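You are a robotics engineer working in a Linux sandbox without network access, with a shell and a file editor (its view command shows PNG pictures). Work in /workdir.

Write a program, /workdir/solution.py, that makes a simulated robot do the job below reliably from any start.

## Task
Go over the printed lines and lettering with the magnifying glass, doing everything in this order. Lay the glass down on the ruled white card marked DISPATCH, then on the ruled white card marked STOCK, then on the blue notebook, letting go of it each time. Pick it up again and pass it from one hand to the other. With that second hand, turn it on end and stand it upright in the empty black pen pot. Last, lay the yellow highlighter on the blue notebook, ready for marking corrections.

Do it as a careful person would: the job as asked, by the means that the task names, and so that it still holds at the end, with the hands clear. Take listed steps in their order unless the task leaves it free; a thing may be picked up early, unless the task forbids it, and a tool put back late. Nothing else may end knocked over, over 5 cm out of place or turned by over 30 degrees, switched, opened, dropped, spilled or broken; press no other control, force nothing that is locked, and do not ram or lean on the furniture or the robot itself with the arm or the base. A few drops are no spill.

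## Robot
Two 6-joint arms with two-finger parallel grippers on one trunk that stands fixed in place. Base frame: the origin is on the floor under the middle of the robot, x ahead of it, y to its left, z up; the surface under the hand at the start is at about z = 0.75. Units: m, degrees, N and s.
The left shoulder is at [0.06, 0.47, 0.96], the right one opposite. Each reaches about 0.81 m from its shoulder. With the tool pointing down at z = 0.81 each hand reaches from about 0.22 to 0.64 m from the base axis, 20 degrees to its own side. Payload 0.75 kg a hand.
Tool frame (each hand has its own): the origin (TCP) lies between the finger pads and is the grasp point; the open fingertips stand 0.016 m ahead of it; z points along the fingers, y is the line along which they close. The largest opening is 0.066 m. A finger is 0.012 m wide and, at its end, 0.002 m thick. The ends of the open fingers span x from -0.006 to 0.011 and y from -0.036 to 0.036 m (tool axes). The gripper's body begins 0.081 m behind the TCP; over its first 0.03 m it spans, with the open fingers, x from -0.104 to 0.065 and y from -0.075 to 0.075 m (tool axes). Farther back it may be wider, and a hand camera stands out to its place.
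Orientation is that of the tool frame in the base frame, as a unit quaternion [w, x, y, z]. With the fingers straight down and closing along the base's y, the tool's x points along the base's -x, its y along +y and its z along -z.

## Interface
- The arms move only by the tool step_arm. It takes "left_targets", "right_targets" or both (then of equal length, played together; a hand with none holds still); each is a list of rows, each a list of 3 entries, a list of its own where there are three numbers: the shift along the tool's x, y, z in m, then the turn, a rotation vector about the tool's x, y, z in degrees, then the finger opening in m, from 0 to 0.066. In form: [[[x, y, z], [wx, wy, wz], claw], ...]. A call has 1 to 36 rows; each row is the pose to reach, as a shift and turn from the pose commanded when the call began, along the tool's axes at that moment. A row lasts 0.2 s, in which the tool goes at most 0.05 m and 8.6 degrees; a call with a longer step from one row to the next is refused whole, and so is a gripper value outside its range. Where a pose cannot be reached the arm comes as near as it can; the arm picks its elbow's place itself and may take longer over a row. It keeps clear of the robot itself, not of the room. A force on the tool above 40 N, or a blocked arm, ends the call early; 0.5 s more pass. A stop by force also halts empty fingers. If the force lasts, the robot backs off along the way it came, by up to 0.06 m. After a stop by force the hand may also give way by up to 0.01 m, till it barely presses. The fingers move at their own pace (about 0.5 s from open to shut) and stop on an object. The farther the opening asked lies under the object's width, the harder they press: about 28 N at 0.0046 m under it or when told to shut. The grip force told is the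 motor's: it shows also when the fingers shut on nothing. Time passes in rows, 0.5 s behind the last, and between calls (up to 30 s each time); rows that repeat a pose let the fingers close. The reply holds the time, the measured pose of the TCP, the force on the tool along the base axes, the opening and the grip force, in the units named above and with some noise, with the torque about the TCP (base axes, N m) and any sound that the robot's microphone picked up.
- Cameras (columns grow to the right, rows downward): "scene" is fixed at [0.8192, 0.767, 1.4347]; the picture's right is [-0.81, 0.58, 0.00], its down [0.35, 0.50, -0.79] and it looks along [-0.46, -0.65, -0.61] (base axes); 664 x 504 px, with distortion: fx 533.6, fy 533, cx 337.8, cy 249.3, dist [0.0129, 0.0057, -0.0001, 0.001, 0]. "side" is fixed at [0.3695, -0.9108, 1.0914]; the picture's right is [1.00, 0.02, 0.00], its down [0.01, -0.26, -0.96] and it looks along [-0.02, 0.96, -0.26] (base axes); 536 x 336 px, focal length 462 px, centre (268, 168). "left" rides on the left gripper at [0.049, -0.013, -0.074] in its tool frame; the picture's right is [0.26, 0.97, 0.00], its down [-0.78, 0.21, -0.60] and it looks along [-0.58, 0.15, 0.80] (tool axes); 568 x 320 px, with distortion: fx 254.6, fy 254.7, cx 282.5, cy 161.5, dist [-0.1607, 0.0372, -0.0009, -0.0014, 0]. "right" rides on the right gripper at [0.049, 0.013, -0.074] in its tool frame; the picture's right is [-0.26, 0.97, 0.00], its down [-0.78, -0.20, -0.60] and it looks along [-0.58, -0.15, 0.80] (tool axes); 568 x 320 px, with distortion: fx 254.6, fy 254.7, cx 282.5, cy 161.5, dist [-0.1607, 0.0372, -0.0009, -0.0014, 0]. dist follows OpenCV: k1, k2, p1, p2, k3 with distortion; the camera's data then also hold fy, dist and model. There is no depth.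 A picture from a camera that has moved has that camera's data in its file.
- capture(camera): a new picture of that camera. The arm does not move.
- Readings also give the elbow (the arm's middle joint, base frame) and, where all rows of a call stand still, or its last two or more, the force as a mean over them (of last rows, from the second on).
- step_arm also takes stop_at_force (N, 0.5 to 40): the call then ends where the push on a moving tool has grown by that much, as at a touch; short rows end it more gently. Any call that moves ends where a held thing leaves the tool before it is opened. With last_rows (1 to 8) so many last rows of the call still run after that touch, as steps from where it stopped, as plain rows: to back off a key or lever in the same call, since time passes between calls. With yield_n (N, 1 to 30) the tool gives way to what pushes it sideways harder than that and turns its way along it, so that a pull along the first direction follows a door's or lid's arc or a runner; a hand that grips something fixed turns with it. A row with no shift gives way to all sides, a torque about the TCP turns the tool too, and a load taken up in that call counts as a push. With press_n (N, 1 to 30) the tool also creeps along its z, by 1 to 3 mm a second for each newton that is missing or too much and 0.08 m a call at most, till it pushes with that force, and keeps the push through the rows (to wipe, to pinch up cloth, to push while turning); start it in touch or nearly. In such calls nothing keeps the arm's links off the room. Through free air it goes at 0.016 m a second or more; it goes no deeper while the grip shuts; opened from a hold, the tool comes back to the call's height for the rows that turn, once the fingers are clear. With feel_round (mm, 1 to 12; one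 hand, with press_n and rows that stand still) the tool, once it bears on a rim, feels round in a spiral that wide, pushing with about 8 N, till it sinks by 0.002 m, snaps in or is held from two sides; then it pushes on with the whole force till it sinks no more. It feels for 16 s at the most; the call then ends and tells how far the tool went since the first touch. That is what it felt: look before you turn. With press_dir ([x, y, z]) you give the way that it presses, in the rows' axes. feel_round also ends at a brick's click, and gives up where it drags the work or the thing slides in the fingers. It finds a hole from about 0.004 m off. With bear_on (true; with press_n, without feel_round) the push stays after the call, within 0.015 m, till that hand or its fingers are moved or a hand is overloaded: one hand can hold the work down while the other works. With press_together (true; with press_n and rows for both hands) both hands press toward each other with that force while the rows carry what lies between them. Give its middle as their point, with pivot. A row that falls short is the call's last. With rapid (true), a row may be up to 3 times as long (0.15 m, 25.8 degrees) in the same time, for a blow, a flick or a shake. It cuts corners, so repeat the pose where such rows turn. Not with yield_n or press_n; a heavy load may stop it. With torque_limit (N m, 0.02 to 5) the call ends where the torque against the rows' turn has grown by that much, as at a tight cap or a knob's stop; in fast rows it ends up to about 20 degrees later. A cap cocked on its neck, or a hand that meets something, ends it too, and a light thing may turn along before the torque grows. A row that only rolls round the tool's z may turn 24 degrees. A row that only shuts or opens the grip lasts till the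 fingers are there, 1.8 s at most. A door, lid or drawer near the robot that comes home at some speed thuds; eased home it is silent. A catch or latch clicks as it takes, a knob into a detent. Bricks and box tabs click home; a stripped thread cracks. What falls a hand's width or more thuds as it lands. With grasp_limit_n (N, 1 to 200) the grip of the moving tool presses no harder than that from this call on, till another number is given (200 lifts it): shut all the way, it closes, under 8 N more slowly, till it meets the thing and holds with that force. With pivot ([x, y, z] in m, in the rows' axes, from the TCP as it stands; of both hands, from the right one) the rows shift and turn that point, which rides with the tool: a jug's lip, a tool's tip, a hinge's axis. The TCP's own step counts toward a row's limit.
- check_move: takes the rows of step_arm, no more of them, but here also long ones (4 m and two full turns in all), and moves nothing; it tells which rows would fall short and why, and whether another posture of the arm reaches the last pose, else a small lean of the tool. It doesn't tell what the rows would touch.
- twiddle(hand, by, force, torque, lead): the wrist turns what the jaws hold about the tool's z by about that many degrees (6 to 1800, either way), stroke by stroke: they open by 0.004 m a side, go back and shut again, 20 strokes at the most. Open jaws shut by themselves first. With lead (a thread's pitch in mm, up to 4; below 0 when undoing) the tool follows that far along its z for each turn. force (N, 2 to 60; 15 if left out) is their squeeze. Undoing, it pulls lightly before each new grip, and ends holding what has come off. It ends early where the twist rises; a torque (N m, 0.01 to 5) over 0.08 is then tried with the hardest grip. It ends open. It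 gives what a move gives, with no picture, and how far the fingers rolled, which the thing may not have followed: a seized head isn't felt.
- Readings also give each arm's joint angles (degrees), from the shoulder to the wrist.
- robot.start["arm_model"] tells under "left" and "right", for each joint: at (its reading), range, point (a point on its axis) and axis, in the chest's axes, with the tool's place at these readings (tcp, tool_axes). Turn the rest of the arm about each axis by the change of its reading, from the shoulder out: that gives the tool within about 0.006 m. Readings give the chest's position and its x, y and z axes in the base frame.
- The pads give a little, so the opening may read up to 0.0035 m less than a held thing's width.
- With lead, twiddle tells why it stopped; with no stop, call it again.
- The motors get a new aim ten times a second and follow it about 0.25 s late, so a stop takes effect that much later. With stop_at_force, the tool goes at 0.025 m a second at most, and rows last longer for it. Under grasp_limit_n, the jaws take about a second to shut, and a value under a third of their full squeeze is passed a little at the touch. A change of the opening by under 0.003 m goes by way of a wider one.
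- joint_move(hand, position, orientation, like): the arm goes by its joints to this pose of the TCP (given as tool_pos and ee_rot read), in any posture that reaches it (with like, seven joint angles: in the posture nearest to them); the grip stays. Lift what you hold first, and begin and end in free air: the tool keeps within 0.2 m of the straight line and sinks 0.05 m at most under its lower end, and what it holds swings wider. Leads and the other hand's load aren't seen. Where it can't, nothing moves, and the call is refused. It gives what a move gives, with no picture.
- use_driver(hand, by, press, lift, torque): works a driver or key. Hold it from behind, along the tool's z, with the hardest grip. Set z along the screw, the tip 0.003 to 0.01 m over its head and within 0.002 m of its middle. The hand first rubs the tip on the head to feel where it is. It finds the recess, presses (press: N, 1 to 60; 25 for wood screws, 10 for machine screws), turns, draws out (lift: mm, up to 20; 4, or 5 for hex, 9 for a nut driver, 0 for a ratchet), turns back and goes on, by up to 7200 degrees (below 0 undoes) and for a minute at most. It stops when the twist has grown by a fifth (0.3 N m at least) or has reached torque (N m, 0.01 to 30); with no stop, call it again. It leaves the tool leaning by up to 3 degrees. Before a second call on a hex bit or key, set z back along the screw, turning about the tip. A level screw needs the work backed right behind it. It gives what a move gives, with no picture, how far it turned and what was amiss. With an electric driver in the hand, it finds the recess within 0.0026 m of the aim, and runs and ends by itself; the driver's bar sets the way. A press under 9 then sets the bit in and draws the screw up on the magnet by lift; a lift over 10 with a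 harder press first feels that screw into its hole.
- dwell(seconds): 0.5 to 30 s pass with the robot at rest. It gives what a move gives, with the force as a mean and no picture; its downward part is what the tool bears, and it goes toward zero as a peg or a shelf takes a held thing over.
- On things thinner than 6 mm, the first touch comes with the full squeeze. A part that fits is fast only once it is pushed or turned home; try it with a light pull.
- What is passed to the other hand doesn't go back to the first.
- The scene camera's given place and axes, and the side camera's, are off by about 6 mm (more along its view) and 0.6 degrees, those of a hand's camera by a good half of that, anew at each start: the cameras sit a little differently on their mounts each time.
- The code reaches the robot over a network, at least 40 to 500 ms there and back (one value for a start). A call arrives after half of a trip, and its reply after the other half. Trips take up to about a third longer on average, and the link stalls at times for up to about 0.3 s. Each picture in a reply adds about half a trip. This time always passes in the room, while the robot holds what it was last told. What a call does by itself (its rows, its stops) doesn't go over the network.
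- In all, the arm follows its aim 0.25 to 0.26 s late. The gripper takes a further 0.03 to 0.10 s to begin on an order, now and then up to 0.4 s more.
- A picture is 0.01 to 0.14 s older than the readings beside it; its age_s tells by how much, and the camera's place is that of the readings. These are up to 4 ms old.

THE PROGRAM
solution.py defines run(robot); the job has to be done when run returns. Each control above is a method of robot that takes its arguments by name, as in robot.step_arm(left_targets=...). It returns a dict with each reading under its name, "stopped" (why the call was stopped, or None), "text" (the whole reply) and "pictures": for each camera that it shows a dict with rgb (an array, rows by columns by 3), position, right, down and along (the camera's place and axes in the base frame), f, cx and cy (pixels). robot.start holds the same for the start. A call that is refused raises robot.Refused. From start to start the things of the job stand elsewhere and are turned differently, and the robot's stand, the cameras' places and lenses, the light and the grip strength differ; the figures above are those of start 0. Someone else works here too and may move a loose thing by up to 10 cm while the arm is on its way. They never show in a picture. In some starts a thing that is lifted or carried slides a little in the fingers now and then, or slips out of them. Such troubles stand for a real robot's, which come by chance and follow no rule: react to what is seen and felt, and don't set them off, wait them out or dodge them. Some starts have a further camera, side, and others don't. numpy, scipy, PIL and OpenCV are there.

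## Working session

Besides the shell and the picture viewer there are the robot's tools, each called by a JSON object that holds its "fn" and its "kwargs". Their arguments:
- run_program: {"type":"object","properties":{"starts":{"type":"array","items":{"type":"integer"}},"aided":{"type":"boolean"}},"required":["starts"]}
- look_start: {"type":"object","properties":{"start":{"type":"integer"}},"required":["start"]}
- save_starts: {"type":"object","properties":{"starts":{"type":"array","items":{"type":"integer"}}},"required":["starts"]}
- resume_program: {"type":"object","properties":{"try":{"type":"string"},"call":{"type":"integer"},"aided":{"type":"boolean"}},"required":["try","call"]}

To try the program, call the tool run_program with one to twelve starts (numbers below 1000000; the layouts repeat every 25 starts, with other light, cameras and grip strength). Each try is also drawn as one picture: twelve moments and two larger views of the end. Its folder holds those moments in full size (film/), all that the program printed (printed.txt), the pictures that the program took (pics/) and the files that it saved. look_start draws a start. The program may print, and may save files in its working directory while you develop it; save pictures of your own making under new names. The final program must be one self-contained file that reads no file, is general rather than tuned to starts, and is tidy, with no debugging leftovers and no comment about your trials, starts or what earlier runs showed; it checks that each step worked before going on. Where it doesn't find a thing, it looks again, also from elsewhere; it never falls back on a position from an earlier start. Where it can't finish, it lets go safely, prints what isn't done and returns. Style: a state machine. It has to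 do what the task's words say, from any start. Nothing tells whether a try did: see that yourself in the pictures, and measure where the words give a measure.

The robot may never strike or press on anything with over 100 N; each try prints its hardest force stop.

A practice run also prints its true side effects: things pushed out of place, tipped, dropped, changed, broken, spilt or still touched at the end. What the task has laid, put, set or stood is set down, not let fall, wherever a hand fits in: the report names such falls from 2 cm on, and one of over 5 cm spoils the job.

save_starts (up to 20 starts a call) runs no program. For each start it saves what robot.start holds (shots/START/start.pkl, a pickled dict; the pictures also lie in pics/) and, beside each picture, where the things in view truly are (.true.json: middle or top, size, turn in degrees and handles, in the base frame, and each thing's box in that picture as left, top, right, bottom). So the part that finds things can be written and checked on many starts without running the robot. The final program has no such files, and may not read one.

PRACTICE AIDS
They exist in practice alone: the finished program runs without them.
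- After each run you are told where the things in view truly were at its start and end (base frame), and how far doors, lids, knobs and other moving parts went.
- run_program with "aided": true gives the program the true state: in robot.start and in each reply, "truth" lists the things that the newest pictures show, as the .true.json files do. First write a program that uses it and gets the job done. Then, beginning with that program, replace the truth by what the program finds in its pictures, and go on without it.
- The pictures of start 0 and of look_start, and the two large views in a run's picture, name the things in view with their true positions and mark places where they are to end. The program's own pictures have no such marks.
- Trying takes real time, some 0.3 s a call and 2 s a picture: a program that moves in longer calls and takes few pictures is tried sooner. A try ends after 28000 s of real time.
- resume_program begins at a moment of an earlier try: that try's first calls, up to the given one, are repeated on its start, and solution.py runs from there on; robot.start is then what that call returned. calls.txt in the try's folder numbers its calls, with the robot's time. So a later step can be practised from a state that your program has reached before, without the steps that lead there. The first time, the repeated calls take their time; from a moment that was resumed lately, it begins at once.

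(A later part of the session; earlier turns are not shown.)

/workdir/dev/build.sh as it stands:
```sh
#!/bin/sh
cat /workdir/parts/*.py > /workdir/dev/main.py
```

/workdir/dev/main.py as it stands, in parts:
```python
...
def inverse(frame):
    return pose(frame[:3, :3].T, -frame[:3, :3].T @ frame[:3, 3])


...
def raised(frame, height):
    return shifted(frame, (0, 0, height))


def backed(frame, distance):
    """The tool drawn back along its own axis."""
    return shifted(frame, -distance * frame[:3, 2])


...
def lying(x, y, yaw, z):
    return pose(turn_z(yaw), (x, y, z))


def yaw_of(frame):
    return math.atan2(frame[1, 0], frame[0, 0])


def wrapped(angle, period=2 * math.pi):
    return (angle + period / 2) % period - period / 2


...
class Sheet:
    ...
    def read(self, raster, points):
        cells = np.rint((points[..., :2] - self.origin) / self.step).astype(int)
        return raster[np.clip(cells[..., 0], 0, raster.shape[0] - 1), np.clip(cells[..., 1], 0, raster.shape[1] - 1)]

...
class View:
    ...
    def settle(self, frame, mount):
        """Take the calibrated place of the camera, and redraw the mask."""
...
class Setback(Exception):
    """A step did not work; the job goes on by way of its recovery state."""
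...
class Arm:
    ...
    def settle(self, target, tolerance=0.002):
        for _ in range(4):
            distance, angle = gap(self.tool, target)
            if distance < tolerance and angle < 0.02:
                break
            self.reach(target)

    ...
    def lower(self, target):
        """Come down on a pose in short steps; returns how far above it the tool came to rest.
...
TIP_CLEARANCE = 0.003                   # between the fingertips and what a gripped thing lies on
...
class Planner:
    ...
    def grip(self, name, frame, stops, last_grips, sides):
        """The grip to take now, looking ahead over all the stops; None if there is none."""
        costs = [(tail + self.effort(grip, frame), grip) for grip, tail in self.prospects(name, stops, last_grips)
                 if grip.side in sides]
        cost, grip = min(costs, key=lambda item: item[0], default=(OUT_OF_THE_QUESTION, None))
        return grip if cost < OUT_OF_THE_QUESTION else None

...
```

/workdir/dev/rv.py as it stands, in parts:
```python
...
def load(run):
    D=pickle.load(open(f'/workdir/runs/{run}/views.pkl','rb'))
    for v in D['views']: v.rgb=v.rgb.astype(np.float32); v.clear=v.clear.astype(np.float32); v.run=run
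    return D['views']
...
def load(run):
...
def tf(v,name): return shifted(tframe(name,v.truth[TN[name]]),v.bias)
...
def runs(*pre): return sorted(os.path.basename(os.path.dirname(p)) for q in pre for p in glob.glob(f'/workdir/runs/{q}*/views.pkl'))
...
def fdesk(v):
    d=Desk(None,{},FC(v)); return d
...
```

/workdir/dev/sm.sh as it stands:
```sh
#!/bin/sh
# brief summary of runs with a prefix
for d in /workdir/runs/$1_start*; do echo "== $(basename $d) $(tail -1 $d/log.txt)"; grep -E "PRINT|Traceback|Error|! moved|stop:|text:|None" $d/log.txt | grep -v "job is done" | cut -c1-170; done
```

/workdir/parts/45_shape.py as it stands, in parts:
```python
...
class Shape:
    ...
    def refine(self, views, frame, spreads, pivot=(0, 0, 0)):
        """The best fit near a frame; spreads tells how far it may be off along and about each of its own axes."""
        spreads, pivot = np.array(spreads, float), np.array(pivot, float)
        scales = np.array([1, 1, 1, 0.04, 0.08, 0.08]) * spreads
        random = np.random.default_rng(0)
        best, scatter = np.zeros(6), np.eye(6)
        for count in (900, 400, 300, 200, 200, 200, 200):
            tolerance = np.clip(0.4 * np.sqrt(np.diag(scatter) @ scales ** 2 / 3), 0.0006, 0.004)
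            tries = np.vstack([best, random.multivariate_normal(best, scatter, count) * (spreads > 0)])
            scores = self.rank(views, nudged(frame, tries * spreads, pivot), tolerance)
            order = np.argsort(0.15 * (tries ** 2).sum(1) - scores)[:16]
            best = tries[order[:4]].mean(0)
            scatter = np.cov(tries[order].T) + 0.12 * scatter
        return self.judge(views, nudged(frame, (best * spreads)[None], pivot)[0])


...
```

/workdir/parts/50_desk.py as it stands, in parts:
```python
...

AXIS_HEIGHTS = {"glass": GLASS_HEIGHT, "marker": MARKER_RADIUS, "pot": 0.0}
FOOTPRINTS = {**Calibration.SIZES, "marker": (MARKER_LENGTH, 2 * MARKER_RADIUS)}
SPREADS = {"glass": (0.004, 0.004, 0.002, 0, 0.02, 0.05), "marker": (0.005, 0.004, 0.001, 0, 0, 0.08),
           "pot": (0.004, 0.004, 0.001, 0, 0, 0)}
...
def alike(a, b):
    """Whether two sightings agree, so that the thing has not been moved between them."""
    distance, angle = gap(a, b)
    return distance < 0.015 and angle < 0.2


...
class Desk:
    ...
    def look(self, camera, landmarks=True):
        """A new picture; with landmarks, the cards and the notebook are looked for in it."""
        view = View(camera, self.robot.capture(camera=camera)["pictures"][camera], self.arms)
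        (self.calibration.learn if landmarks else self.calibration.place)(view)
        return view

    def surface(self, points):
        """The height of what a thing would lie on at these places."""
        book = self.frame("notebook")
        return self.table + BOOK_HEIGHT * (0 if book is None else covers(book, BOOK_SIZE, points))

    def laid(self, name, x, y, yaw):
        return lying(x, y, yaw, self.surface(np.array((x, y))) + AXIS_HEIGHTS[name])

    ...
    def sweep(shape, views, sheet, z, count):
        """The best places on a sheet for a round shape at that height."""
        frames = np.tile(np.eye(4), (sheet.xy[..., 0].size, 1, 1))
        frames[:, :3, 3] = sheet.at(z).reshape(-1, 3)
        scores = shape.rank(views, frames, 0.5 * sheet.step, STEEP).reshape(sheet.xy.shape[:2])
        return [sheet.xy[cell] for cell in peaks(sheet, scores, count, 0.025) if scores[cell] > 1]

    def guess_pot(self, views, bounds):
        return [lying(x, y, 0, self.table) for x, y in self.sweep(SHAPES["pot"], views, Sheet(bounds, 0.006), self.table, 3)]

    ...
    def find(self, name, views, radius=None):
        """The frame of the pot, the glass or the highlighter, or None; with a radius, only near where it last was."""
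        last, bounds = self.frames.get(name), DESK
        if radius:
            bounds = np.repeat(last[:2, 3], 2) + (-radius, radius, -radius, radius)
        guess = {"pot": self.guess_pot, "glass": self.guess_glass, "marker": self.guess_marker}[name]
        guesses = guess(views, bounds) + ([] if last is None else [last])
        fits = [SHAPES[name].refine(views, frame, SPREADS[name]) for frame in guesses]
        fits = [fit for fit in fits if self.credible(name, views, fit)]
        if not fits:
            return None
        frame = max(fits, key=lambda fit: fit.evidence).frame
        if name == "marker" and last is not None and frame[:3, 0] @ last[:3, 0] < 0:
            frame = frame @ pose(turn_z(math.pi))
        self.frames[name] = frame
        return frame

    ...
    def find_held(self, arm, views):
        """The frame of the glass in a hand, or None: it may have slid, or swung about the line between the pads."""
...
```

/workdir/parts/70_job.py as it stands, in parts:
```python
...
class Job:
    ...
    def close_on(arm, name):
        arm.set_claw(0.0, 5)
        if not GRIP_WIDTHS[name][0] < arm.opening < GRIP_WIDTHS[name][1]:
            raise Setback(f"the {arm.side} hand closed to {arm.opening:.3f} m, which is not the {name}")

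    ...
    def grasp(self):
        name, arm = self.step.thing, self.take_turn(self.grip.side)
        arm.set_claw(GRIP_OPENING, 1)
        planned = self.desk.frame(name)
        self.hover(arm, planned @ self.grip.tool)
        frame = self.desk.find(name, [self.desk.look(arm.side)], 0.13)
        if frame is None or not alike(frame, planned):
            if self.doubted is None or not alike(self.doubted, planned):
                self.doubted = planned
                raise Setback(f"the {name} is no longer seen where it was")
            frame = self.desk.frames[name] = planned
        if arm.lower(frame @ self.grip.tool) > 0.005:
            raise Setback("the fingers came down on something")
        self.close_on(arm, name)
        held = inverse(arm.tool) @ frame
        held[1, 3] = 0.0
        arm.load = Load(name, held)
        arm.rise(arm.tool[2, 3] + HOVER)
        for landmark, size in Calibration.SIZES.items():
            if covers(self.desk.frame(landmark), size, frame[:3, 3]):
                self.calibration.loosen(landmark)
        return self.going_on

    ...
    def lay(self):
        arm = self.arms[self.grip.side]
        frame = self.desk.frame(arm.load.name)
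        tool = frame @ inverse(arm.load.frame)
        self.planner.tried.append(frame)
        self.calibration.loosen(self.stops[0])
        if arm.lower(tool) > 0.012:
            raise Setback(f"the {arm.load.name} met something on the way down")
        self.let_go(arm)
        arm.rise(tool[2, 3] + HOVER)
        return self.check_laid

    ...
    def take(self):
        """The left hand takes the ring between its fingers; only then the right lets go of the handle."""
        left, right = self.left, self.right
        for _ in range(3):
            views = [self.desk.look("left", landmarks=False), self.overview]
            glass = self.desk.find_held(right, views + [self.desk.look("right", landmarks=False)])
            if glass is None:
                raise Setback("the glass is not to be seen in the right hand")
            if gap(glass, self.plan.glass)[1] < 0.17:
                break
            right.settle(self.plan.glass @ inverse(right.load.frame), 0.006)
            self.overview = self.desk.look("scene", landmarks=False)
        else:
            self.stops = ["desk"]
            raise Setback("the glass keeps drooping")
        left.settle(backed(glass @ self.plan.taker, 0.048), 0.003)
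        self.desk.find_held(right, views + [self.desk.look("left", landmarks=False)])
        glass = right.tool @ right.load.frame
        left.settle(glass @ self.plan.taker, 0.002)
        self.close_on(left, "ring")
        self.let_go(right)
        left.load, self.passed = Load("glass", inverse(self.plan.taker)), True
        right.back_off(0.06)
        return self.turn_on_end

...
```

View /workdir/view/a.png

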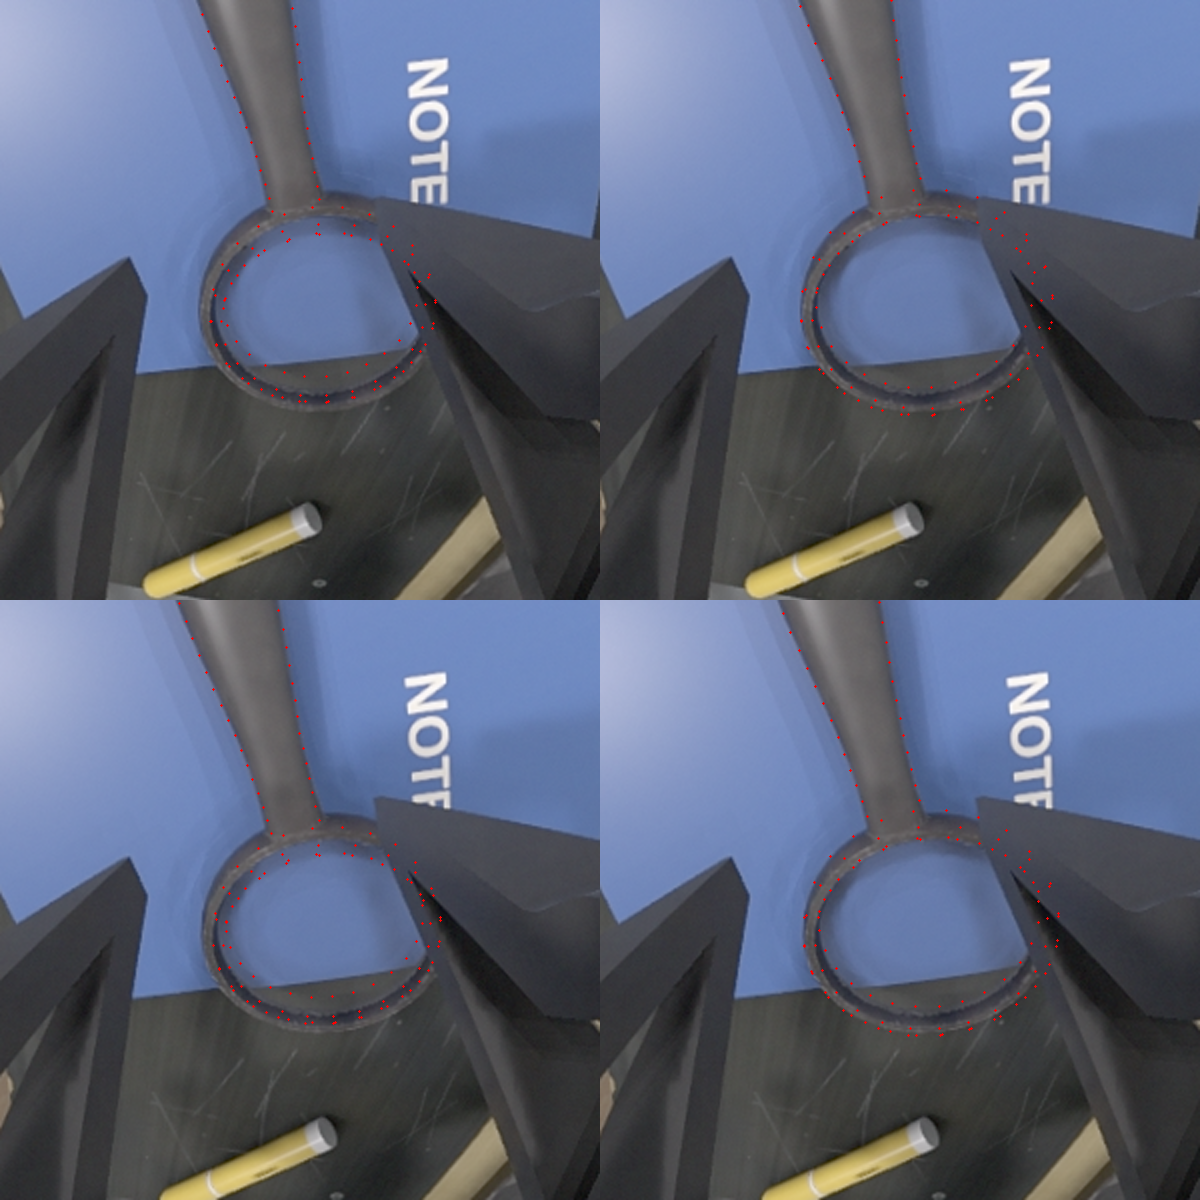

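```bash
cd /workdir; python - <<'E'
p='parts/45_shape.py'; s=open(p).read()
s=s.replace("tries = np.vstack([best, random.multivariate_normal(best, scatter, count) * (spreads > 0)])","tries = np.vstack([best, random.multivariate_normal(best, scatter, count).clip(-2.5, 2.5) * (spreads > 0)])")
open(p,'w').write(s)
p='parts/50_desk.py'; s=open(p).read()
s=s.replace('"glass": (0.004, 0.004, 0.002, 0, 0.02, 0.05)','"glass": (0.004, 0.004, 0.001, 0, 0.015, 0.05)')
s=s.replace('''        guesses = guess(views, bounds) + ([] if last is None else [last])
''','''        guesses = guess(views, bounds) + ([] if last is None else [self.laid(name, *last[:2, 3], yaw_of(last))])
''')
s=s.replace('''        frame = max(fits, key=lambda fit: fit.evidence).frame
''','''        frame = max(fits, key=lambda fit: fit.evidence * (1.2 if last is not None and alike(fit.frame, last) else 1)).frame
''')
s=s.replace('''        return lying(x, y, yaw, self.surface(np.array((x, y))) + AXIS_HEIGHTS[name])''','''        return lying(x, y, yaw, self.table if name == "pot" else self.surface(np.array((x, y))) + AXIS_HEIGHTS[name])''')
s=s.replace(', "pot": 0.0}\nFOOT','}\nFOOT')
s=s.replace('''        return [lying(x, y, 0, self.table) for x, y in self.sweep(''','''        return [self.laid("pot", x, y, 0) for x, y in self.sweep(''')
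open(p,'w').write(s)
p='parts/70_job.py'; s=open(p).read()
s=s.replace('''            views = [self.desk.look("left", landmarks=False), self.overview]
            glass = self.desk.find_held(right, views + [self.desk.look("right", landmarks=False)])
''','''            views = [self.desk.look(side, landmarks=False) for side in self.arms]
            glass = self.desk.find_held(right, views + [self.overview])
''')
s=s.replace('''        left.settle(backed(glass @ self.plan.taker, 0.048), 0.003)
        self.desk.find_held(right, views + [self.desk.look("left", landmarks=False)])
        glass = right.tool @ right.load.frame
''','''        left.settle(backed(glass @ self.plan.taker, 0.048), 0.005)
''')
s=s.replace('''        if arm.lower(frame @ self.grip.tool) > 0.005:
            raise Setback("the fingers came down on something")
        self.close_on(arm, name)
        held = inverse(arm.tool) @ frame
''','''        above = arm.lower(frame @ self.grip.tool)
        if above > 0.025:
            raise Setback("the fingers came down on something")
        self.close_on(arm, name)
        held = inverse(arm.tool) @ raised(frame, max(above - TIP_CLEARANCE, 0))
''')
open(p,'w').write(s)
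E
sh dev/build.sh; cd dev; cat > t14.py <<'E'
from rv import *
import sys
for run in runs(*sys.argv[1:]):
    V=load(run); out=[]
    for i,v in enumerate(V):
        if v.state in('grasp','locate','check_laid') and v.camera!='scene':
            n='marker' if v.done==4 else 'glass'
            d=fdesk(v); d.frames={k:v.known[k] for k in('glass','pot','marker') if v.known[k] is not None}
            f=d.find(n,[v],0.13 if v.state=='grasp' else None); t=tf(v,n)
            if f is None: out.append(f'{i}{n[0]} None')
            else:
                e=(inverse(t)@f)[:3,3]*1000; out.append(f'{i}{n[0]}{v.state[0]} {e[0]:.0f},{e[1]:.0f},{e[2]:.0f},{np.degrees(wrapped(yaw_of(f)-yaw_of(t),np.pi)):.0f}')
            v.grains={}
    print(run,' | '.join(out),flush=True)
E
time python t14.py 015
```

```text
015_start1 13gl -0,-1,-0,0 | 14g None | 15gl 1,0,2,-0 | 16gg 1,1,1,-0 | 19gc -1,-0,-2,-0 | 20gg -1,2,-2,-2 | 23gc -3,-1,-0,-0 | 24gg -4,-1,-1,-0 | 27gc -0,-1,-2,0 | 28gg -1,-2,-1,-1 | 40ml -2,2,-1,-1 | 41mg 3,2,-1,-1 | 44mc -3,0,-1,-1
015_start2 13gl -1,-0,0,1 | 14gg -1,-3,2,2 | 17gc -2,-1,0,0 | 18gg -2,-5,1,5 | 21gc -2,1,1,-0 | 22gg -3,1,0,-0 | 25gc 1,-1,1,-0 | 26gg 2,-1,1,-0 | 40ml 0,-3,1,-0 | 41mg -2,-1,1,0 | 44mc -2,-2,-0,0
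015_start3 13gl -1,-0,0,1 | 14gg -2,-5,-0,5 | 17gc -2,-0,-1,-1 | 18gg -2,-0,-1,-0 | 21gc -2,1,-0,-0 | 22gg -2,-1,-0,2 | 25gl -2,4,1,-2 | 26gg -2,3,1,-3 | 29gc -1,-0,2,-0 | 30gg -0,1,-0,-0 | 44ml -4,-2,-0,1 | 45mg -5,-2,-0,1 | 48mc -4,0,-0,1
015_start4 13gl -2,2,0,0 | 14gg -3,5,0,-3 | 17gc -1,3,-1,-2 | 18gg -5,1,-1,0 | 21gc -1,1,1,0 | 22gg -5,5,-1,-3 | 23gl 0,6,0,-5 | 24gg -5,6,-1,-4 | 27gc -3,4,2,-0 | 28gc -3,6,1,-3 | 30gg -0,6,-0,-3 | 44ml -4,-4,-0,0 | 45mg -8,-2,-1,0 | 48mc -5,0,-0,0
015_start5 13gl -2,2,-1,0 | 14gg -2,6,-1,-3 | 17gc -1,-2,-2,2 | 18gg -1,-4,-2,5 | 21gc -2,-1,-2,1 | 22gg -3,-0,-2,0 | 25gc -2,2,-1,-0 | 26gg -2,5,-1,-3 | 40ml 2,-1,2,1 | 41mg 3,-2,1,1 | 44mc 1,-0,-2,0
015_start6 13gl -2,1,-3,-1 | 14gg -2,2,-3,0 | 17gc -0,-7,-3,2 | 18gg -3,0,-2,-0 | 21gc -1,0,-2,-0 | 22gg -2,-3,-2,2 | 25gc -5,-1,-0,-0 | 26gg -5,2,-3,0 | 27gl -6,1,-1,-0 | 28gg -4,1,-3,-0 | 29gl -3,4,-3,-1 | 30gg 0,0,-4,-1 | 42ml -2,-5,-2,-1 | 43mg 1,-5,-2,-1 | 44ml 6,-6,-3,-0 | 45mg -3,-4,-3,-1 | 48mc -1,-3,-2,-0
real	1m18.515s
user	1m4.918s
sys	0m8.277s
```

{"fn": "run_program", "kwargs": {"starts": [7,8,9,10,11,12,13,14,15], "aided": true}}

```text
start 7: the program ran to its end; ended at 527 s after 264 calls; force stops 0; side effects: none; picture: runs/016_start7/film.png
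truly, at the start (base frame, m): magnifying glass middle [0.314, 0.091, 0.759], turned -2.0 degrees; dispatch card middle [0.534, 0.174, 0.75], turned -98.0 degrees; index card middle [0.438, 0.296, 0.75], turned 94.0 degrees; notebook middle [0.359, -0.157, 0.756], turned 89.0 degrees; pen pot middle [0.599, 0.43, 0.799], turned 126.0 degrees; highlighter middle [0.347, -0.3, 0.758], turned 47.0 degrees; letter scale tare button middle [0.529, -0.07, 0.769], slid to -0.0 (shut 0.0, open 0.002); letter scale middle [0.615, -0.015, 0.759], turned -90.0 degrees
truly, at the end (base frame, m): magnifying glass middle [0.614, 0.412, 0.842], turned -42.0 degrees; dispatch card middle [0.532, 0.174, 0.75], turned -98.0 degrees; index card middle [0.438, 0.296, 0.75], turned 94.0 degrees; notebook middle [0.36, -0.159, 0.756], turned 89.0 degrees; pen pot middle [0.599, 0.43, 0.799], turned 125.0 degrees; highlighter middle [0.357, -0.161, 0.771], turned 15.0 degrees
truly, parts that move: letter scale tare button slides from 0 (shut) to 2 (open) mm: -0 at the start, -0 to -0 on the way, -0 at the end; second socket switch turns from -7 (shut) to 7 (open) degrees: 7 at the start, 7 to 7 on the way, 7 at the end; socket switch turns from -7 (shut) to 7 (open) degrees: -7 at the start, -7 to -7 on the way, -7 at the end
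Setback: the glass met the pot's rim
Setback: the glass met the pot's rim
Setback: the glass met the pot's rim
The job is done.

start 8: the program ran to its end; ended at 408 s after 223 calls; force stops 0; side effects: none; picture: runs/016_start8/film.png
truly, at the start (base frame, m): magnifying glass middle [0.335, 0.153, 0.759], turned -180.0 degrees; dispatch card middle [0.52, 0.209, 0.75], turned 11.0 degrees; index card middle [0.384, 0.359, 0.75], turned -102.0 degrees; notebook middle [0.366, -0.013, 0.756], turned -94.0 degrees; pen pot middle [0.551, 0.354, 0.799], turned -75.0 degrees; highlighter middle [0.436, -0.181, 0.758], turned -170.0 degrees; letter scale tare button middle [0.529, -0.02, 0.769], slid to -0.0 (shut 0.0, open 0.002)
truly, at the end (base frame, m): magnifying glass middle [0.556, 0.33, 0.842], turned -80.0 degrees; dispatch card middle [0.519, 0.212, 0.75], turned 11.0 degrees; index card middle [0.381, 0.36, 0.75], turned -101.0 degrees; notebook middle [0.366, -0.012, 0.756], turned -94.0 degrees; pen pot middle [0.552, 0.352, 0.799], turned -75.0 degrees; highlighter middle [0.364, -0.018, 0.771], turned -180.0 degrees
truly, parts that move: letter scale tare button slides from 0 (shut) to 2 (open) mm: -0 at the start, -0 to -0 on the way, -0 at the end; top drawer slides from 0 (shut) to 315 (open) mm: 0 at the start, 0 to 0 on the way, 0 at the end
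Setback: the marker is no longer seen where it was
The job is done.

start 9: the program ran to its end; ended at 641 s after 346 calls; force stops 1, the hardest at 40 N; side effects: pen pot was pushed out of place; picture: runs/016_start9/film.png
truly, at the start (base frame, m): magnifying glass middle [0.342, 0.046, 0.759], turned 1.0 degrees; dispatch card middle [0.608, 0.189, 0.75], turned -123.0 degrees; index card middle [0.343, 0.328, 0.75], turned 42.0 degrees; notebook middle [0.312, -0.095, 0.756], turned -89.0 degrees; pen pot middle [0.49, 0.389, 0.799], turned -118.0 degrees; highlighter middle [0.295, -0.31, 0.758], turned -33.0 degrees; letter scale tare button middle [0.529, -0.07, 0.769], slid to -0.0 (shut 0.0, open 0.002); letter scale middle [0.615, -0.015, 0.759], turned -90.0 degrees
truly, at the end (base frame, m): magnifying glass middle [0.458, 0.36, 0.842], turned -27.0 degrees; dispatch card middle [0.588, 0.187, 0.75], turned -123.0 degrees; index card middle [0.343, 0.328, 0.75], turned 42.0 degrees; notebook middle [0.312, -0.094, 0.756], turned -88.0 degrees; pen pot middle [0.441, 0.376, 0.799], turned -100.0 degrees; highlighter middle [0.295, -0.31, 0.758], turned -33.0 degrees
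truly, parts that move: letter scale tare button slides from 0 (shut) to 2 (open) mm: -0 at the start, -0 to -0 on the way, -0 at the end; second socket switch turns from -7 (shut) to 7 (open) degrees: 7 at the start, 7 to 7 on the way, 7 at the end; socket switch turns from -7 (shut) to 7 (open) degrees: -7 at the start, -7 to -7 on the way, -7 at the end
Setback: the glass is no longer seen where it was
Setback: the left hand closed to 0.026 m, which is not the glass
Setback: the left arm did not get there: it fell short
Setback: the pot has been moved
Setback: the glass does not hang as it should
Setback: the pot is not to be seen
Setback: the glass does not hang as it should
Setback: the pot is not to be seen
Setback: the pot is not to be seen
Setback: the pot is not to be seen
Setback: the pot is not to be seen
Setback: the pot is not to be seen
Not done: passing the magnifying glass to the other hand and standing it in the pen pot.
Not done: laying the highlighter on the notebook.

start 10: the program ran to its end; ended at 451 s after 260 calls; force stops 1, the hardest at 40 N; side effects: pen pot was pushed out of place; picture: runs/016_start10/film.png
truly, at the start (base frame, m): magnifying glass middle [0.341, 0.181, 0.759], turned -101.0 degrees; dispatch card middle [0.498, 0.188, 0.75], turned 9.0 degrees; index card middle [0.267, 0.371, 0.75], turned -96.0 degrees; notebook middle [0.34, -0.07, 0.756], turned -90.0 degrees; pen pot middle [0.506, 0.359, 0.799], turned -113.0 degrees; highlighter middle [0.34, -0.244, 0.758], turned -140.0 degrees; letter scale tare button middle [0.479, -0.02, 0.769], slid to -0.0 (shut 0.0, open 0.002); letter scale middle [0.565, 0.035, 0.759], turned -90.0 degrees; strip of staples middle [0.647, 0.223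, 0.753], turned -90.0 degrees; strip of staples middle [0.661, 0.223, 0.753], turned -90.0 degrees; open staple box middle [0.655, 0.21, 0.755], turned -90.0 degrees; strip of staples middle [0.652, 0.196, 0.753], turned -90.0 degrees
truly, at the end (base frame, m): magnifying glass middle [0.448, 0.333, 0.849], turned -170.0 degrees; dispatch card middle [0.498, 0.191, 0.75], turned 9.0 degrees; index card middle [0.265, 0.373, 0.75], turned -96.0 degrees; notebook middle [0.339, -0.068, 0.756], turned -90.0 degrees; pen pot middle [0.452, 0.346, 0.799], turned -109.0 degrees; highlighter middle [0.335, -0.076, 0.771], turned -165.0 degrees
truly, parts that move: letter scale tare button slides from 0 (shut) to 2 (open) mm: -0 at the start, -0 to -0 on the way, -0 at the end; socket switch turns from -7 (shut) to 7 (open) degrees: -7 at the start, -7 to -7 on the way, -7 at the end; second socket switch turns from -7 (shut) to 7 (open) degrees: 7 at the start, 7 to 7 on the way, 7 at the end
Setback: the left hand closed to 0.030 m, which is not the glass
Setback: the left arm did not get there: it fell short
Setback: the pot has been moved
The job is done.

start 11: the program ran to its end; ended at 370 s after 200 calls; force stops 0; side effects: none; picture: runs/016_start11/film.png
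truly, at the start (base frame, m): magnifying glass middle [0.329, 0.135, 0.759], turned 50.0 degrees; dispatch card middle [0.49, 0.231, 0.75], turned 71.0 degrees; index card middle [0.29, 0.21, 0.75], turned -90.0 degrees; notebook middle [0.336, -0.107, 0.756], turned 11.0 degrees; pen pot middle [0.601, 0.43, 0.799], turned -142.0 degrees; highlighter middle [0.281, -0.306, 0.758], turned 12.0 degrees; letter scale tare button middle [0.479, -0.07, 0.769], slid to -0.0 (shut 0.0, open 0.002); letter scale middle [0.565, -0.015, 0.759], turned -90.0 degrees; strip of staples middle [0.652, 0.147, 0.753], turned -90.0 degrees
truly, at the end (base frame, m): magnifying glass middle [0.616, 0.411, 0.841], turned -41.0 degrees; dispatch card middle [0.493, 0.23, 0.75], turned 71.0 degrees; index card middle [0.289, 0.21, 0.75], turned -90.0 degrees; notebook middle [0.336, -0.106, 0.756], turned 11.0 degrees; pen pot middle [0.601, 0.43, 0.799], turned -142.0 degrees; highlighter middle [0.338, -0.101, 0.771], turned 90.0 degrees; letter tray middle [0.635, -0.25, 0.782], turned -90.0 degrees
truly, parts that move: letter scale tare button slides from 0 (shut) to 2 (open) mm: -0 at the start, -0 to -0 on the way, -0 at the end
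The job is done.

start 12: the program ran to its end; ended at 385 s after 211 calls; force stops 0; side effects: none; picture: runs/016_start12/film.png
truly, at the start (base frame, m): magnifying glass middle [0.307, 0.215, 0.759], turned 44.0 degrees; dispatch card middle [0.594, 0.247, 0.75], turned 100.0 degrees; index card middle [0.376, 0.399, 0.75], turned 154.0 degrees; notebook middle [0.322, -0.064, 0.756], turned -26.0 degrees; pen pot middle [0.668, 0.368, 0.799], turned 177.0 degrees; highlighter middle [0.404, -0.242, 0.758], turned -9.0 degrees; letter scale tare button middle [0.529, -0.02, 0.769], slid to -0.0 (shut 0.0, open 0.002); letter scale middle [0.615, 0.035, 0.759], turned -90.0 degrees
truly, at the end (base frame, m): magnifying glass middle [0.688, 0.353, 0.842], turned -27.0 degrees; dispatch card middle [0.588, 0.244, 0.75], turned 100.0 degrees; index card middle [0.376, 0.399, 0.75], turned 154.0 degrees; notebook middle [0.322, -0.063, 0.756], turned -25.0 degrees; pen pot middle [0.669, 0.367, 0.799], turned 177.0 degrees; highlighter middle [0.325, -0.068, 0.771], turned -105.0 degrees
truly, parts that move: letter scale tare button slides from 0 (shut) to 2 (open) mm: -0 at the start, -0 to -0 on the way, -0 at the end; second socket switch turns from -7 (shut) to 7 (open) degrees: 7 at the start, 7 to 7 on the way, 7 at the end; socket switch turns from -7 (shut) to 7 (open) degrees: -7 at the start, -7 to -7 on the way, -7 at the end
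The job is done.

start 13: the program ran to its end; ended at 380 s after 214 calls; force stops 0; side effects: none; picture: runs/016_start13/film.png
truly, at the start (base frame, m): magnifying glass middle [0.312, 0.075, 0.759], turned -24.0 degrees; dispatch card middle [0.542, 0.136, 0.75], turned -169.0 degrees; index card middle [0.323, 0.199, 0.75], turned 106.0 degrees; notebook middle [0.332, -0.204, 0.756], turned -98.0 degrees; pen pot middle [0.454, 0.283, 0.799], turned -66.0 degrees; highlighter middle [0.411, -0.346, 0.758], turned -156.0 degrees; letter scale tare button middle [0.529, -0.12, 0.769], slid to -0.0 (shut 0.0, open 0.002); letter scale middle [0.615, -0.065, 0.759], turned -90.0 degrees
truly, at the end (base frame, m): magnifying glass middle [0.433, 0.293, 0.841], turned 161.0 degrees; dispatch card middle [0.54, 0.138, 0.75], turned -170.0 degrees; index card middle [0.321, 0.199, 0.75], turned 106.0 degrees; notebook middle [0.331, -0.203, 0.756], turned -98.0 degrees; pen pot middle [0.453, 0.283, 0.799], turned -65.0 degrees; highlighter middle [0.328, -0.207, 0.771], turned 179.0 degrees; letter scale tare button middle [0.529, -0.12, 0.769], slid to -0.0 (shut 0.0, open 0.002)
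truly, parts that move: letter scale tare button slides from 0 (shut) to 2 (open) mm: -0 at the start, -0 to -0 on the way, -0 at the end
The job is done.

start 14: the program ran to its end; ended at 357 s after 208 calls; force stops 0; side effects: none; picture: runs/016_start14/film.png
truly, at the start (base frame, m): magnifying glass middle [0.311, 0.113, 0.759], turned 62.0 degrees; dispatch card middle [0.467, 0.175, 0.75], turned -32.0 degrees; index card middle [0.319, 0.321, 0.75], turned -179.0 degrees; notebook middle [0.34, -0.12, 0.756], turned -90.0 degrees; pen pot middle [0.481, 0.404, 0.799], turned -73.0 degrees; highlighter middle [0.287, -0.258, 0.758], turned -15.0 degrees; letter scale tare button middle [0.479, -0.07, 0.769], slid to -0.0 (shut 0.0, open 0.002); letter scale middle [0.565, -0.015, 0.759], turned -90.0 degrees
truly, at the end (base frame, m): magnifying glass middle [0.505, 0.397, 0.842], turned -12.0 degrees; dispatch card middle [0.463, 0.168, 0.75], turned -32.0 degrees; index card middle [0.321, 0.321, 0.75], turned -179.0 degrees; notebook middle [0.34, -0.119, 0.756], turned -90.0 degrees; pen pot middle [0.482, 0.404, 0.799], turned -73.0 degrees; highlighter middle [0.332, -0.123, 0.771], turned 0.0 degrees; letter tray middle [0.635, -0.25, 0.782], turned -90.0 degrees
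truly, parts that move: letter scale tare button slides from 0 (shut) to 2 (open) mm: -0 at the start, -0 to -0 on the way, -0 at the end
The job is done.

start 15: the program ran to its end; ended at 425 s after 218 calls; force stops 0; side effects: none; picture: runs/016_start15/film.png
truly, at the start (base frame, m): magnifying glass middle [0.279, 0.083, 0.759], turned 142.0 degrees; dispatch card middle [0.498, 0.31, 0.75], turned 95.0 degrees; index card middle [0.299, 0.29, 0.75], turned 1.0 degrees; notebook middle [0.305, -0.118, 0.756], turned 87.0 degrees; pen pot middle [0.614, 0.284, 0.799], turned 93.0 degrees; highlighter middle [0.278, -0.316, 0.758], turned -51.0 degrees; letter scale tare button middle [0.479, -0.07, 0.769], slid to -0.0 (shut 0.0, open 0.002); letter scale middle [0.565, -0.015, 0.759], turned -90.0 degrees; strip of staples middle [0.647, 0.173, 0.753], turned -90.0 degrees; letter tray middle [0.635, -0.25, 0.782], turned -90.0 degrees; strip of staples middle [0.661, 0.173, 0.753], turned -90.0 degrees; open staple box middle [0.655, 0.16, 0.755], turned -90.0 degrees
truly, at the end (base frame, m): magnifying glass middle [0.625, 0.265, 0.842], turned -58.0 degrees; dispatch card middle [0.496, 0.309, 0.75], turned 95.0 degrees; index card middle [0.299, 0.289, 0.75], turned 1.0 degrees; notebook middle [0.303, -0.104, 0.756], turned 87.0 degrees; pen pot middle [0.614, 0.284, 0.799], turned 93.0 degrees; highlighter middle [0.308, -0.115, 0.771], turned -1.0 degrees; letter tray middle [0.635, -0.25, 0.782], turned -90.0 degrees
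truly, parts that move: letter scale tare button slides from 0 (shut) to 2 (open) mm: -0 at the start, -0 to -0 on the way, -0 at the end; second socket switch turns from -7 (shut) to 7 (open) degrees: 7 at the start, 7 to 7 on the way, 7 at the end; socket switch turns from -7 (shut) to 7 (open) degrees: -7 at the start, -7 to -7 on the way, -7 at the end
Setback: the left arm did not get there: it fell short
The job is done.
```

```bash
cd /workdir; dev/sm.sh 016
```

```text
== 016_start10 end call 260 t 450.4 cpu 110
   find pot None err None ([0.506, 0.359, 0.799], 0)
   stop: 104 stopped in row 2 (left hand): the force on the tool passed its limit at 40 N (the readings are from after the stop); the commanded pose is now the mea
PRINT Setback: the left hand closed to 0.030 m, which is not the glass
   text: 159 11 (row 11: the arm can't take that pose from this posture; short by 0.015 m and 3.0 degrees) right_tool_pos: [0.3606, -0.0438, 0.9272] right_ee_rot: [0.003,
PRINT Setback: the left arm did not get there: it fell short
   ! moved pen pot [0.506, 0.359, 0.799] -113.0 -> [0.452, 0.346, 0.799] -109.0
PRINT Setback: the pot has been moved
   find marker None err None ([0.335, -0.076, 0.771], 0)
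== 016_start11 end call 200 t 369.4 cpu 98
   ! moved dispatch card [0.49, 0.231, 0.75] 71.0 -> [0.494, 0.23, 0.75] 71.0
== 016_start12 end call 211 t 384.5 cpu 105
   ! moved dispatch card [0.594, 0.247, 0.75] 100.0 -> [0.591, 0.244, 0.75] 100.0
== 016_start13 end call 214 t 379.6 cpu 102
   find pot None err None ([0.453, 0.283, 0.799], 0)
== 016_start14 end call 208 t 357.3 cpu 97
   ! moved dispatch card [0.467, 0.175, 0.75] -32.0 -> [0.462, 0.168, 0.75] -32.0
   find marker None err None ([0.332, -0.123, 0.771], 0)
== 016_start15 end call 218 t 424.9 cpu 104
   find pot None err None ([0.614, 0.284, 0.799], 0)
   find pot None err None ([0.614, 0.284, 0.799], 0)
   text: 129 11 (row 11: the arm can't take that pose from this posture; short by 0.004 m and 1.0 degrees) right_tool_pos: [0.3516, -0.0429, 0.9283] right_ee_rot: [-0.028
PRINT Setback: the left arm did not get there: it fell short
   find pot None err None ([0.614, 0.284, 0.799], 0)
   ! moved notebook [0.302, -0.118, 0.756] 87.0 -> [0.303, -0.104, 0.756] 87.0
   find marker None err None ([0.308, -0.115, 0.771], 54)
== 016_start7 end call 264 t 526.1 cpu 108
   find pot None err None ([0.599, 0.43, 0.799], 0)
PRINT Setback: the glass met the pot's rim
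PRINT Setback: the glass met the pot's rim
PRINT Setback: the glass met the pot's rim
== 016_start8 end call 223 t 407.7 cpu 108
   find pot None err None ([0.551, 0.354, 0.799], 0)
   ! moved highlighter [0.436, -0.181, 0.758] -170.0 -> [0.418, -0.24, 0.758] -169.0
PRINT Setback: the marker is no longer seen where it was
   ! moved highlighter [0.418, -0.24, 0.758] -169.0 -> [0.421, -0.275, 0.758] -167.0
== 016_start9 end call 346 t 641.0 cpu 161
PRINT Setback: the glass is no longer seen where it was
   find pot None err None ([0.49, 0.389, 0.799], 0)
   ! moved dispatch card [0.608, 0.189, 0.75] -123.0 -> [0.595, 0.186, 0.75] -123.0
   ! moved dispatch card [0.595, 0.186, 0.75] -123.0 -> [0.588, 0.187, 0.75] -123.0
   stop: 115 stopped in row 3 (left hand): the force on the tool passed its limit at 40 N (the readings are from after the stop); the commanded pose is now the mea
PRINT Setback: the left hand closed to 0.026 m, which is not the glass
   text: 179 11 (row 11: the arm can't take that pose from this posture; short by 0.011 m and 2.0 degrees) right_tool_pos: [0.3601, -0.0321, 0.9274] right_ee_rot: [-0.019
PRINT Setback: the left arm did not get there: it fell short
   ! moved pen pot [0.49, 0.389, 0.799] -118.0 -> [0.439, 0.377, 0.799] -101.0
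PRINT Setback: the pot has been moved
PRINT Setback: the glass does not hang as it should
   find pot None err None ([0.439, 0.377, 0.799], 0)
PRINT Setback: the pot is not to be seen
PRINT Setback: the glass does not hang as it should
   find pot None err None ([0.439, 0.377, 0.799], 0)
PRINT Setback: the pot is not to be seen
   find pot None err None ([0.441, 0.376, 0.799], 0)
PRINT Setback: the pot is not to be seen
   find pot None err None ([0.441, 0.376, 0.799], 0)
PRINT Setback: the pot is not to be seen
   find pot None err None ([0.441, 0.376, 0.799], 0)
PRINT Setback: the pot is not to be seen
   find pot None err None ([0.441, 0.376, 0.799], 0)
PRINT Setback: the pot is not to be seen
PRINT Not done: passing the magnifying glass to the other hand and standing it in the pen pot.
PRINT Not done: laying the highlighter on the notebook.
```

```bash
cd /workdir/runs; sed -n '/^choose_grip done=2/,/^aim/p' 016_start10/log.txt | cut -c1-200; awk '$1>=96 && $1<=106 || $1>=150 && $1<=185' 016_start10/trace.txt | cut -c1-220; sed -n '159p' 016_start10/texts.txt | cut -c1-700
```

```text
choose_grip done=2 call=92 t=192 cpu=73
   grip left [ 40.7   0.  -91.4] 1 ['notebook']
grasp done=2 call=92 t=192 cpu=73
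   look 22 left 
   find glass [270.4 372.5 758.6] err [ 1.4 -0.5 -0.4  0.9] 
   lower left 53.2/-0 38.3/1 22.5/1 5.2/-0 1.0/1 0.9/2 0.9/3 0.7/3 err [-0.6  0.1  0.7] 0.4 q [   7   19  137   27   43 -150]
   stop: 104 stopped in row 2 (left hand): the force on the tool passed its limit at 40 N (the readings are from after the stop); the commanded pose is now the mea
   claw left 0.0492 -> 0.03
PRINT Setback: the left hand closed to 0.030 m, which is not the glass
recover done=2 call=104 t=210 cpu=75
locate done=2 call=108 t=215 cpu=75
   look 23 left ns
   find glass [269.8 372.8 759.4] err [ 0.8 -0.2  0.4  0.2] 
choose_grip done=2 call=110 t=218 cpu=77
   grip left [ 40.7   0.  -91.4] 1 ['notebook']
grasp done=2 call=110 t=218 cpu=77
   look 24 left 
   find glass [270.7 372.6 759.1] err [ 1.7 -0.4  0.1  0.7] 
   lower left 59.2/5 45.0/7 29.5/7 13.6/7 4.0/6 0.9/7 0.7/8 err [-0.8  0.9  0.7] 0.2 q [   7   18  137   26   42 -149]
   claw left 0.0495 -> 0.0165
carry done=2 call=123 t=238 cpu=79
   look 25 left 
   look 26 scene dns
   find pot [506.4 354.6 751.2] err [ 0.4 -4.4  1.2  0. ] 
lay done=2 call=126 t=243 cpu=82
   lower left 52.6/-1 42.5/4 25.7/4 9.7/4 4.9/4 3.2/7 1.2/8 1.0/9 0.9/2 err [-0.3  0.5  0.9] 0.3 q [ 58  50  69  18  42 -41]
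   claw left 0.0165 -> 0.0232
check_laid done=2 call=139 t=262 cpu=82
   look 27 left dn
   find glass [339.2 -69.8 771.5] err [ 2.2  1.2 -0.5 -2.7] 
choose_grip done=3 call=141 t=264 cpu=84
   grip right [   0.    0. -100.] 1 []
grasp done=3 call=141 t=264 cpu=84
   look 28 right 
   find glass [340.2 -69.8 772.5] err [ 3.2  1.2  0.5 -5.2] 
   lower right 46.7/-6 33.1/-4 16.6/-4 3.3/-6 -1.4/-8 err [-0.3 -0.  -1.4] 0.4 q [ 56  41  83   0  55 153]
   claw right 0.05 -> 0.0169
present done=3 call=153 t=287 cpu=86
   look 29 scene 
   text: 159 11 (row 11: the arm can't take that pose from this posture; short by 0.015 m and 3.0 degrees) right_tool_pos: [0.3606, -0.0438, 0.9272] right_ee_rot: [0.003, -0.693, 0.721, -0.009] right_
PRINT Setback: the left arm did not get there: it fell short
recover done=3 call=159 t=301 cpu=87
   claw right 0.0169 -> 0.0169
present done=3 call=162 t=306 cpu=87
   look 30 scene 
take done=3 call=173 t=321 cpu=87
   look 31 left 
   look 32 right 
   held prior tip [-1.3 -0.1 -2.1] ring [ 1.5 -0.  -3.4] tilt 1 | fit tip [11.7 19.3 -4.6] ring [ 12.2  19.1 -11.7] tilt 1 w 0.0169
   claw left 0.0662 -> 0.0129
   claw right 0.0169 -> 0.0228
turn_on_end done=3 call=183 t=334 cpu=88
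   look 33 scene dn
   find pot [506.2 355.3 750.9] err [ 0.2 -3.7  0.9  0. ] 
aim done=3 call=191 t=354 cpu=90
96 left 3 cmd [280.6 380.8 820.6] lag [ 3.9 -0.2  0.3] [-0.2 -0.7  0.1] q [   7.2    8.6  136.    22.4   53.3 -142.8] qc [-0.1  0.  -0.4  0.2 -0.4 -0.2] w 0.05
97 left 3 cmd [279.7 381.  804.6] lag [-1.1 -0.8 -0.9] [-0.2 -0.3 -0. ] q [   7.2   11.3  136.2   23.2   49.6 -144.5] qc [ 0.1 -0.1  0.4  0.4 -0.5 -0.4] w 0.05
98 left 3 cmd [274.6 380.4 788.7] lag [-1.3 -0.3 -1.1] [-0.1  0.1 -0.2] q [   7.5   13.8  137.5   24.8   46.  -146.5] qc [ 0.   0.2  0.1  0.2 -0.  -0.3] w 0.05
99 left 3 cmd [274.3 380.8 772.8] lag [ 2.6 -0.3  0.2] [ 0.1 -0.6  0.2] q [   7.5   17.6  137.6   26.    43.7 -148.8] qc [ 0.  -0.1 -0.2  0.1 -0.2  0.1] w 0.05
100 left 2 cmd [278.2 380.7 767.6] lag [ 4.5 -0.8 -0.8] [ 0.1 -0.8  0.3] q [   7.4   18.3  137.6   26.5   42.5 -149.3] qc [ 0.1  0.3 -0.5  0.2 -0.5  0.2] w 0.0496
101 left 1 cmd [280.  380.2 766.5] lag [ 5.8 -1.1 -1.8] [ 0.1 -0.9  0.6] q [   7.4   18.5  137.3   26.4   42.7 -149.5] qc [ 0.2  0.4 -0.5  0.5 -0.9  0.3] w 0.0486
102 left 1 cmd [281.4 380.  765.6] lag [ 7.  -1.1 -2.7] [ 0.3 -1.   1.2] q [   7.4   18.5  137.3   26.5   42.7 -149.7] qc [ 0.2  0.6 -0.6  0.6 -1.2  0.6] w 0.0486
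103 left 1 cmd [282.5 379.9 764.6] lag [ 7.6 -1.2 -3.5] [ 0.6 -1.2  1.4] q [   7.3   18.6  137.3   26.7   42.6 -149.7] qc [ 0.3  0.7 -0.7  0.5 -1.4  1. ] w 0.0492
106 left 4 cmd [299.2 397.3 819.5] lag [10.9 -0.1  2.7] [ 0.6 -2.   0.5] q [   3.5   10.7  133.8   21.    54.5 -144.9] qc [ 0.3 -0.4 -1.1 -0.4 -0.9  1.1] w 0.0495
150 right 1 cmd [343.1 -58.2 788. ] lag [3.1 3.3 7.6] [ 1.1 -0.8 -0.1] q [ 55.7  41.1  82.6  -0.3  55.2 153. ] qc [-0.1 -0.8 -0.  -0.  -0.5  0.1] w 0.05
152 right 5 cmd [343.4 -58.1 857.8] lag [ 4.4  6.3 29. ] [ 2.7 -1.8 -0.1] q [ 55.7  36.8  80.1  -0.5  63.8 153.2] qc [-0.1 -3.1 -0.5  0.1  0.4 -0. ] w 0.0169
153 right 2 cmd [343.6 -58.1 879. ] lag [ 3.9  5.4 28. ] [ 2.7 -1.8 -0.1] q [ 55.7  35.2  78.5  -0.5  67.2 153.2] qc [-0.1 -3.  -0.4  0.1  0.2  0. ] w 0.0169
155 right 33 cmd [360.1 -44.7 928.2] lag [ 1.3  2.1 10.3] [ 0.8 -0.4  0.3] q [ 55.2  35.7  64.1  -1.   80.5 -32. ] qc [-0.1 -0.6 -0.8  0.1  0.5 -0.3] w 0.0169
156 right 1 cmd [361.5 -42.7 938.5] lag [ 1.2  1.8 11.3] [ 1.3 -0.7  0.1] q [ 55.2  35.7  62.4  -1.   81.9 -32.4] qc [-0.1 -1.1 -0.3  0.2 -0.2 -0.2] w 0.0169
159 left 25 cmd [330.9 115.4 917.8] lag [-226.5 -263.7  -26.7] [-70.1  31.7 -45.2] q [ 10.6   9.4 117.  -13.6   2.2  35.7] qc [  18.9   19.2   11.   130.    76.5 -102.9] w 0.0662
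161 left 4 cmd [511.8 385.9 984.1] lag [-0.5  0.8 13. ] [ 0.  -1.2  0.6] q [ 10.6  -1.  123.8  -0.1   6.8  22. ] qc [ 0.3 -1.6 -0.3 -6.9  0.7  7.2] w 0.0662
164 left 8 cmd [ 359.7  521.6 1038.4] lag [ 1.2  0.6 13.3] [ 0.4 -1.9  0. ] q [ -9.2  -8.6 106.4  -0.8  84.5  -7.6] qc [-0.  -1.4 -1.1  0.   0.5  0. ] w 0.0662
165 right 1 cmd [360.1 -44.7 928.2] lag [0.4 0.7 6.9] [ 0.8 -0.3 -0.2] q [ 55.2  35.9  63.2  -1.1  81.1 -32.4] qc [-0.1 -0.8  0.1  0.2 -0.1  0.1] w 0.0169
166 right 1 cmd [360.6 -44.1 935.1] lag [ 1.3  1.2 14. ] [ 1.5 -0.7 -0.1] q [ 55.2  35.9  63.2  -0.9  81.1 -32.1] qc [-0.2 -1.5 -0.   0.3 -0.2 -0.1] w 0.0169
167 right 1 cmd [361.4 -43.5 942.2] lag [ 2.   1.4 21. ] [ 2.  -1.2  0. ] q [ 55.1  35.9  63.2  -0.8  81.  -32.1] qc [-0.1 -2.2 -0.3  0.2  0.  -0.3] w 0.0169
168 right 1 cmd [362.2 -43.4 949.3] lag [ 2.6  1.3 27.9] [ 2.5 -1.7  0.1] q [ 55.1  35.8  63.2  -0.8  80.9 -32.1] qc [-0.1 -2.7 -0.5  0.   0.3 -0.3] w 0.0169
169 right 1 cmd [362.7 -43.4 956.1] lag [ 2.1  0.8 31.9] [ 3.  -1.9  0.2] q [ 55.1  35.8  62.8  -1.   81.3 -32.1] qc [-0.2 -3.4 -0.3  0.2  0.  -0.5] w 0.0169
173 left 25 cmd [330.9 115.4 917.8] lag [-2.7 -2.2  2.3] [-0.4  0.2 -0.5] q [ 29.1  28.8 128.  -63.6 -78.4 112.4] qc [ 0.4 -0.2  0.   0.  -0.3  0.4] w 0.0662
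176 left 3 cmd [363.3 105.5 903.5] lag [ 6.  -2.2  5.8] [-1.1 -0.6  0.1] q [ 28.5  35.9 121.1 -63.5 -81.  113.9] qc [-0.1  0.1 -1.3  0.1 -0.5  0.5] w 0.0662
177 left 1 cmd [372.  105.5 907. ] lag [ 4.4 -1.3  6.2] [-0.8 -0.9  0.4] q [ 28.   36.5 119.4 -63.5 -81.4 114.4] qc [-0.1 -0.2 -0.9  0.4 -0.3  0.1] w 0.0662
178 left 4 cmd [371.1  58.5 909.4] lag [ 3.1 -3.8  5.5] [-0.5 -0.7  0.2] q [ 34.   37.9 114.2 -58.1 -77.2 115.8] qc [ 0.4 -0.3 -0.8  0.5  0.4  0.1] w 0.0662
179 left 1 cmd [369.7  56.1 908.7] lag [ 2.4 -3.5  7.2] [-0.7 -0.6  0.1] q [ 34.5  38.  114.  -57.9 -76.4 115.9] qc [ 0.3 -0.4 -0.8  0.4  0.1  0.3] w 0.0662
183 right 4 cmd [ 362.7  -43.  1016.1] lag [-1.  -0.6 24.5] [ 2.2 -1.4  0.2] q [ 55.   35.2  50.9  -1.   92.9 -32.3] qc [-0.  -2.4 -0.5  0.2  0.2 -0.3] w 0.0496
184 right 13 cmd [ 332.3 -420.  1038.1] lag [-1.7 -2.6  5.7] [ 0.4 -1.4 -0.7] q [ 11.5 -14.6 110.9  -0.9  84.1  13.4] qc [-0.6 -1.4  0.3  0.1 -0.2  0.1] w 0.0496
159 step_arm time: 301.4 | left_tool_pos: [0.5574, 0.3791, 0.9445] | left_ee_rot: [0.419, -0.092, 0.896, -0.118] | left_contact_force: [2.4, -2.6, 7.0] | left_torque: [0.2, 0.4, 0.07] | left_grip_width: 0.0662 | left_gripper_force: 0.0 | left_joint angles: [10.6, 9.4, 0.0, 117.0, -13.6, 2.2, 35.7] | left_elbow: [0.1671, 0.4496, 1.2477] | left hand out of reach, approached as far as the arm can: row 11 (row 11: the arm can't take that pose from this posture; short by 0.015 m and 3.0 degrees) | right_tool_pos: [0.3606, -0.0438, 0.9272] | right_ee_rot: [0.003, -0.693, 0.721, -0.009] | right_contact_force: [-4.6, -7.5, -0.8] | right_torque: [-0.18, 0.17, 0.0] | right_grip_width: 0.0169 | right_g
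```

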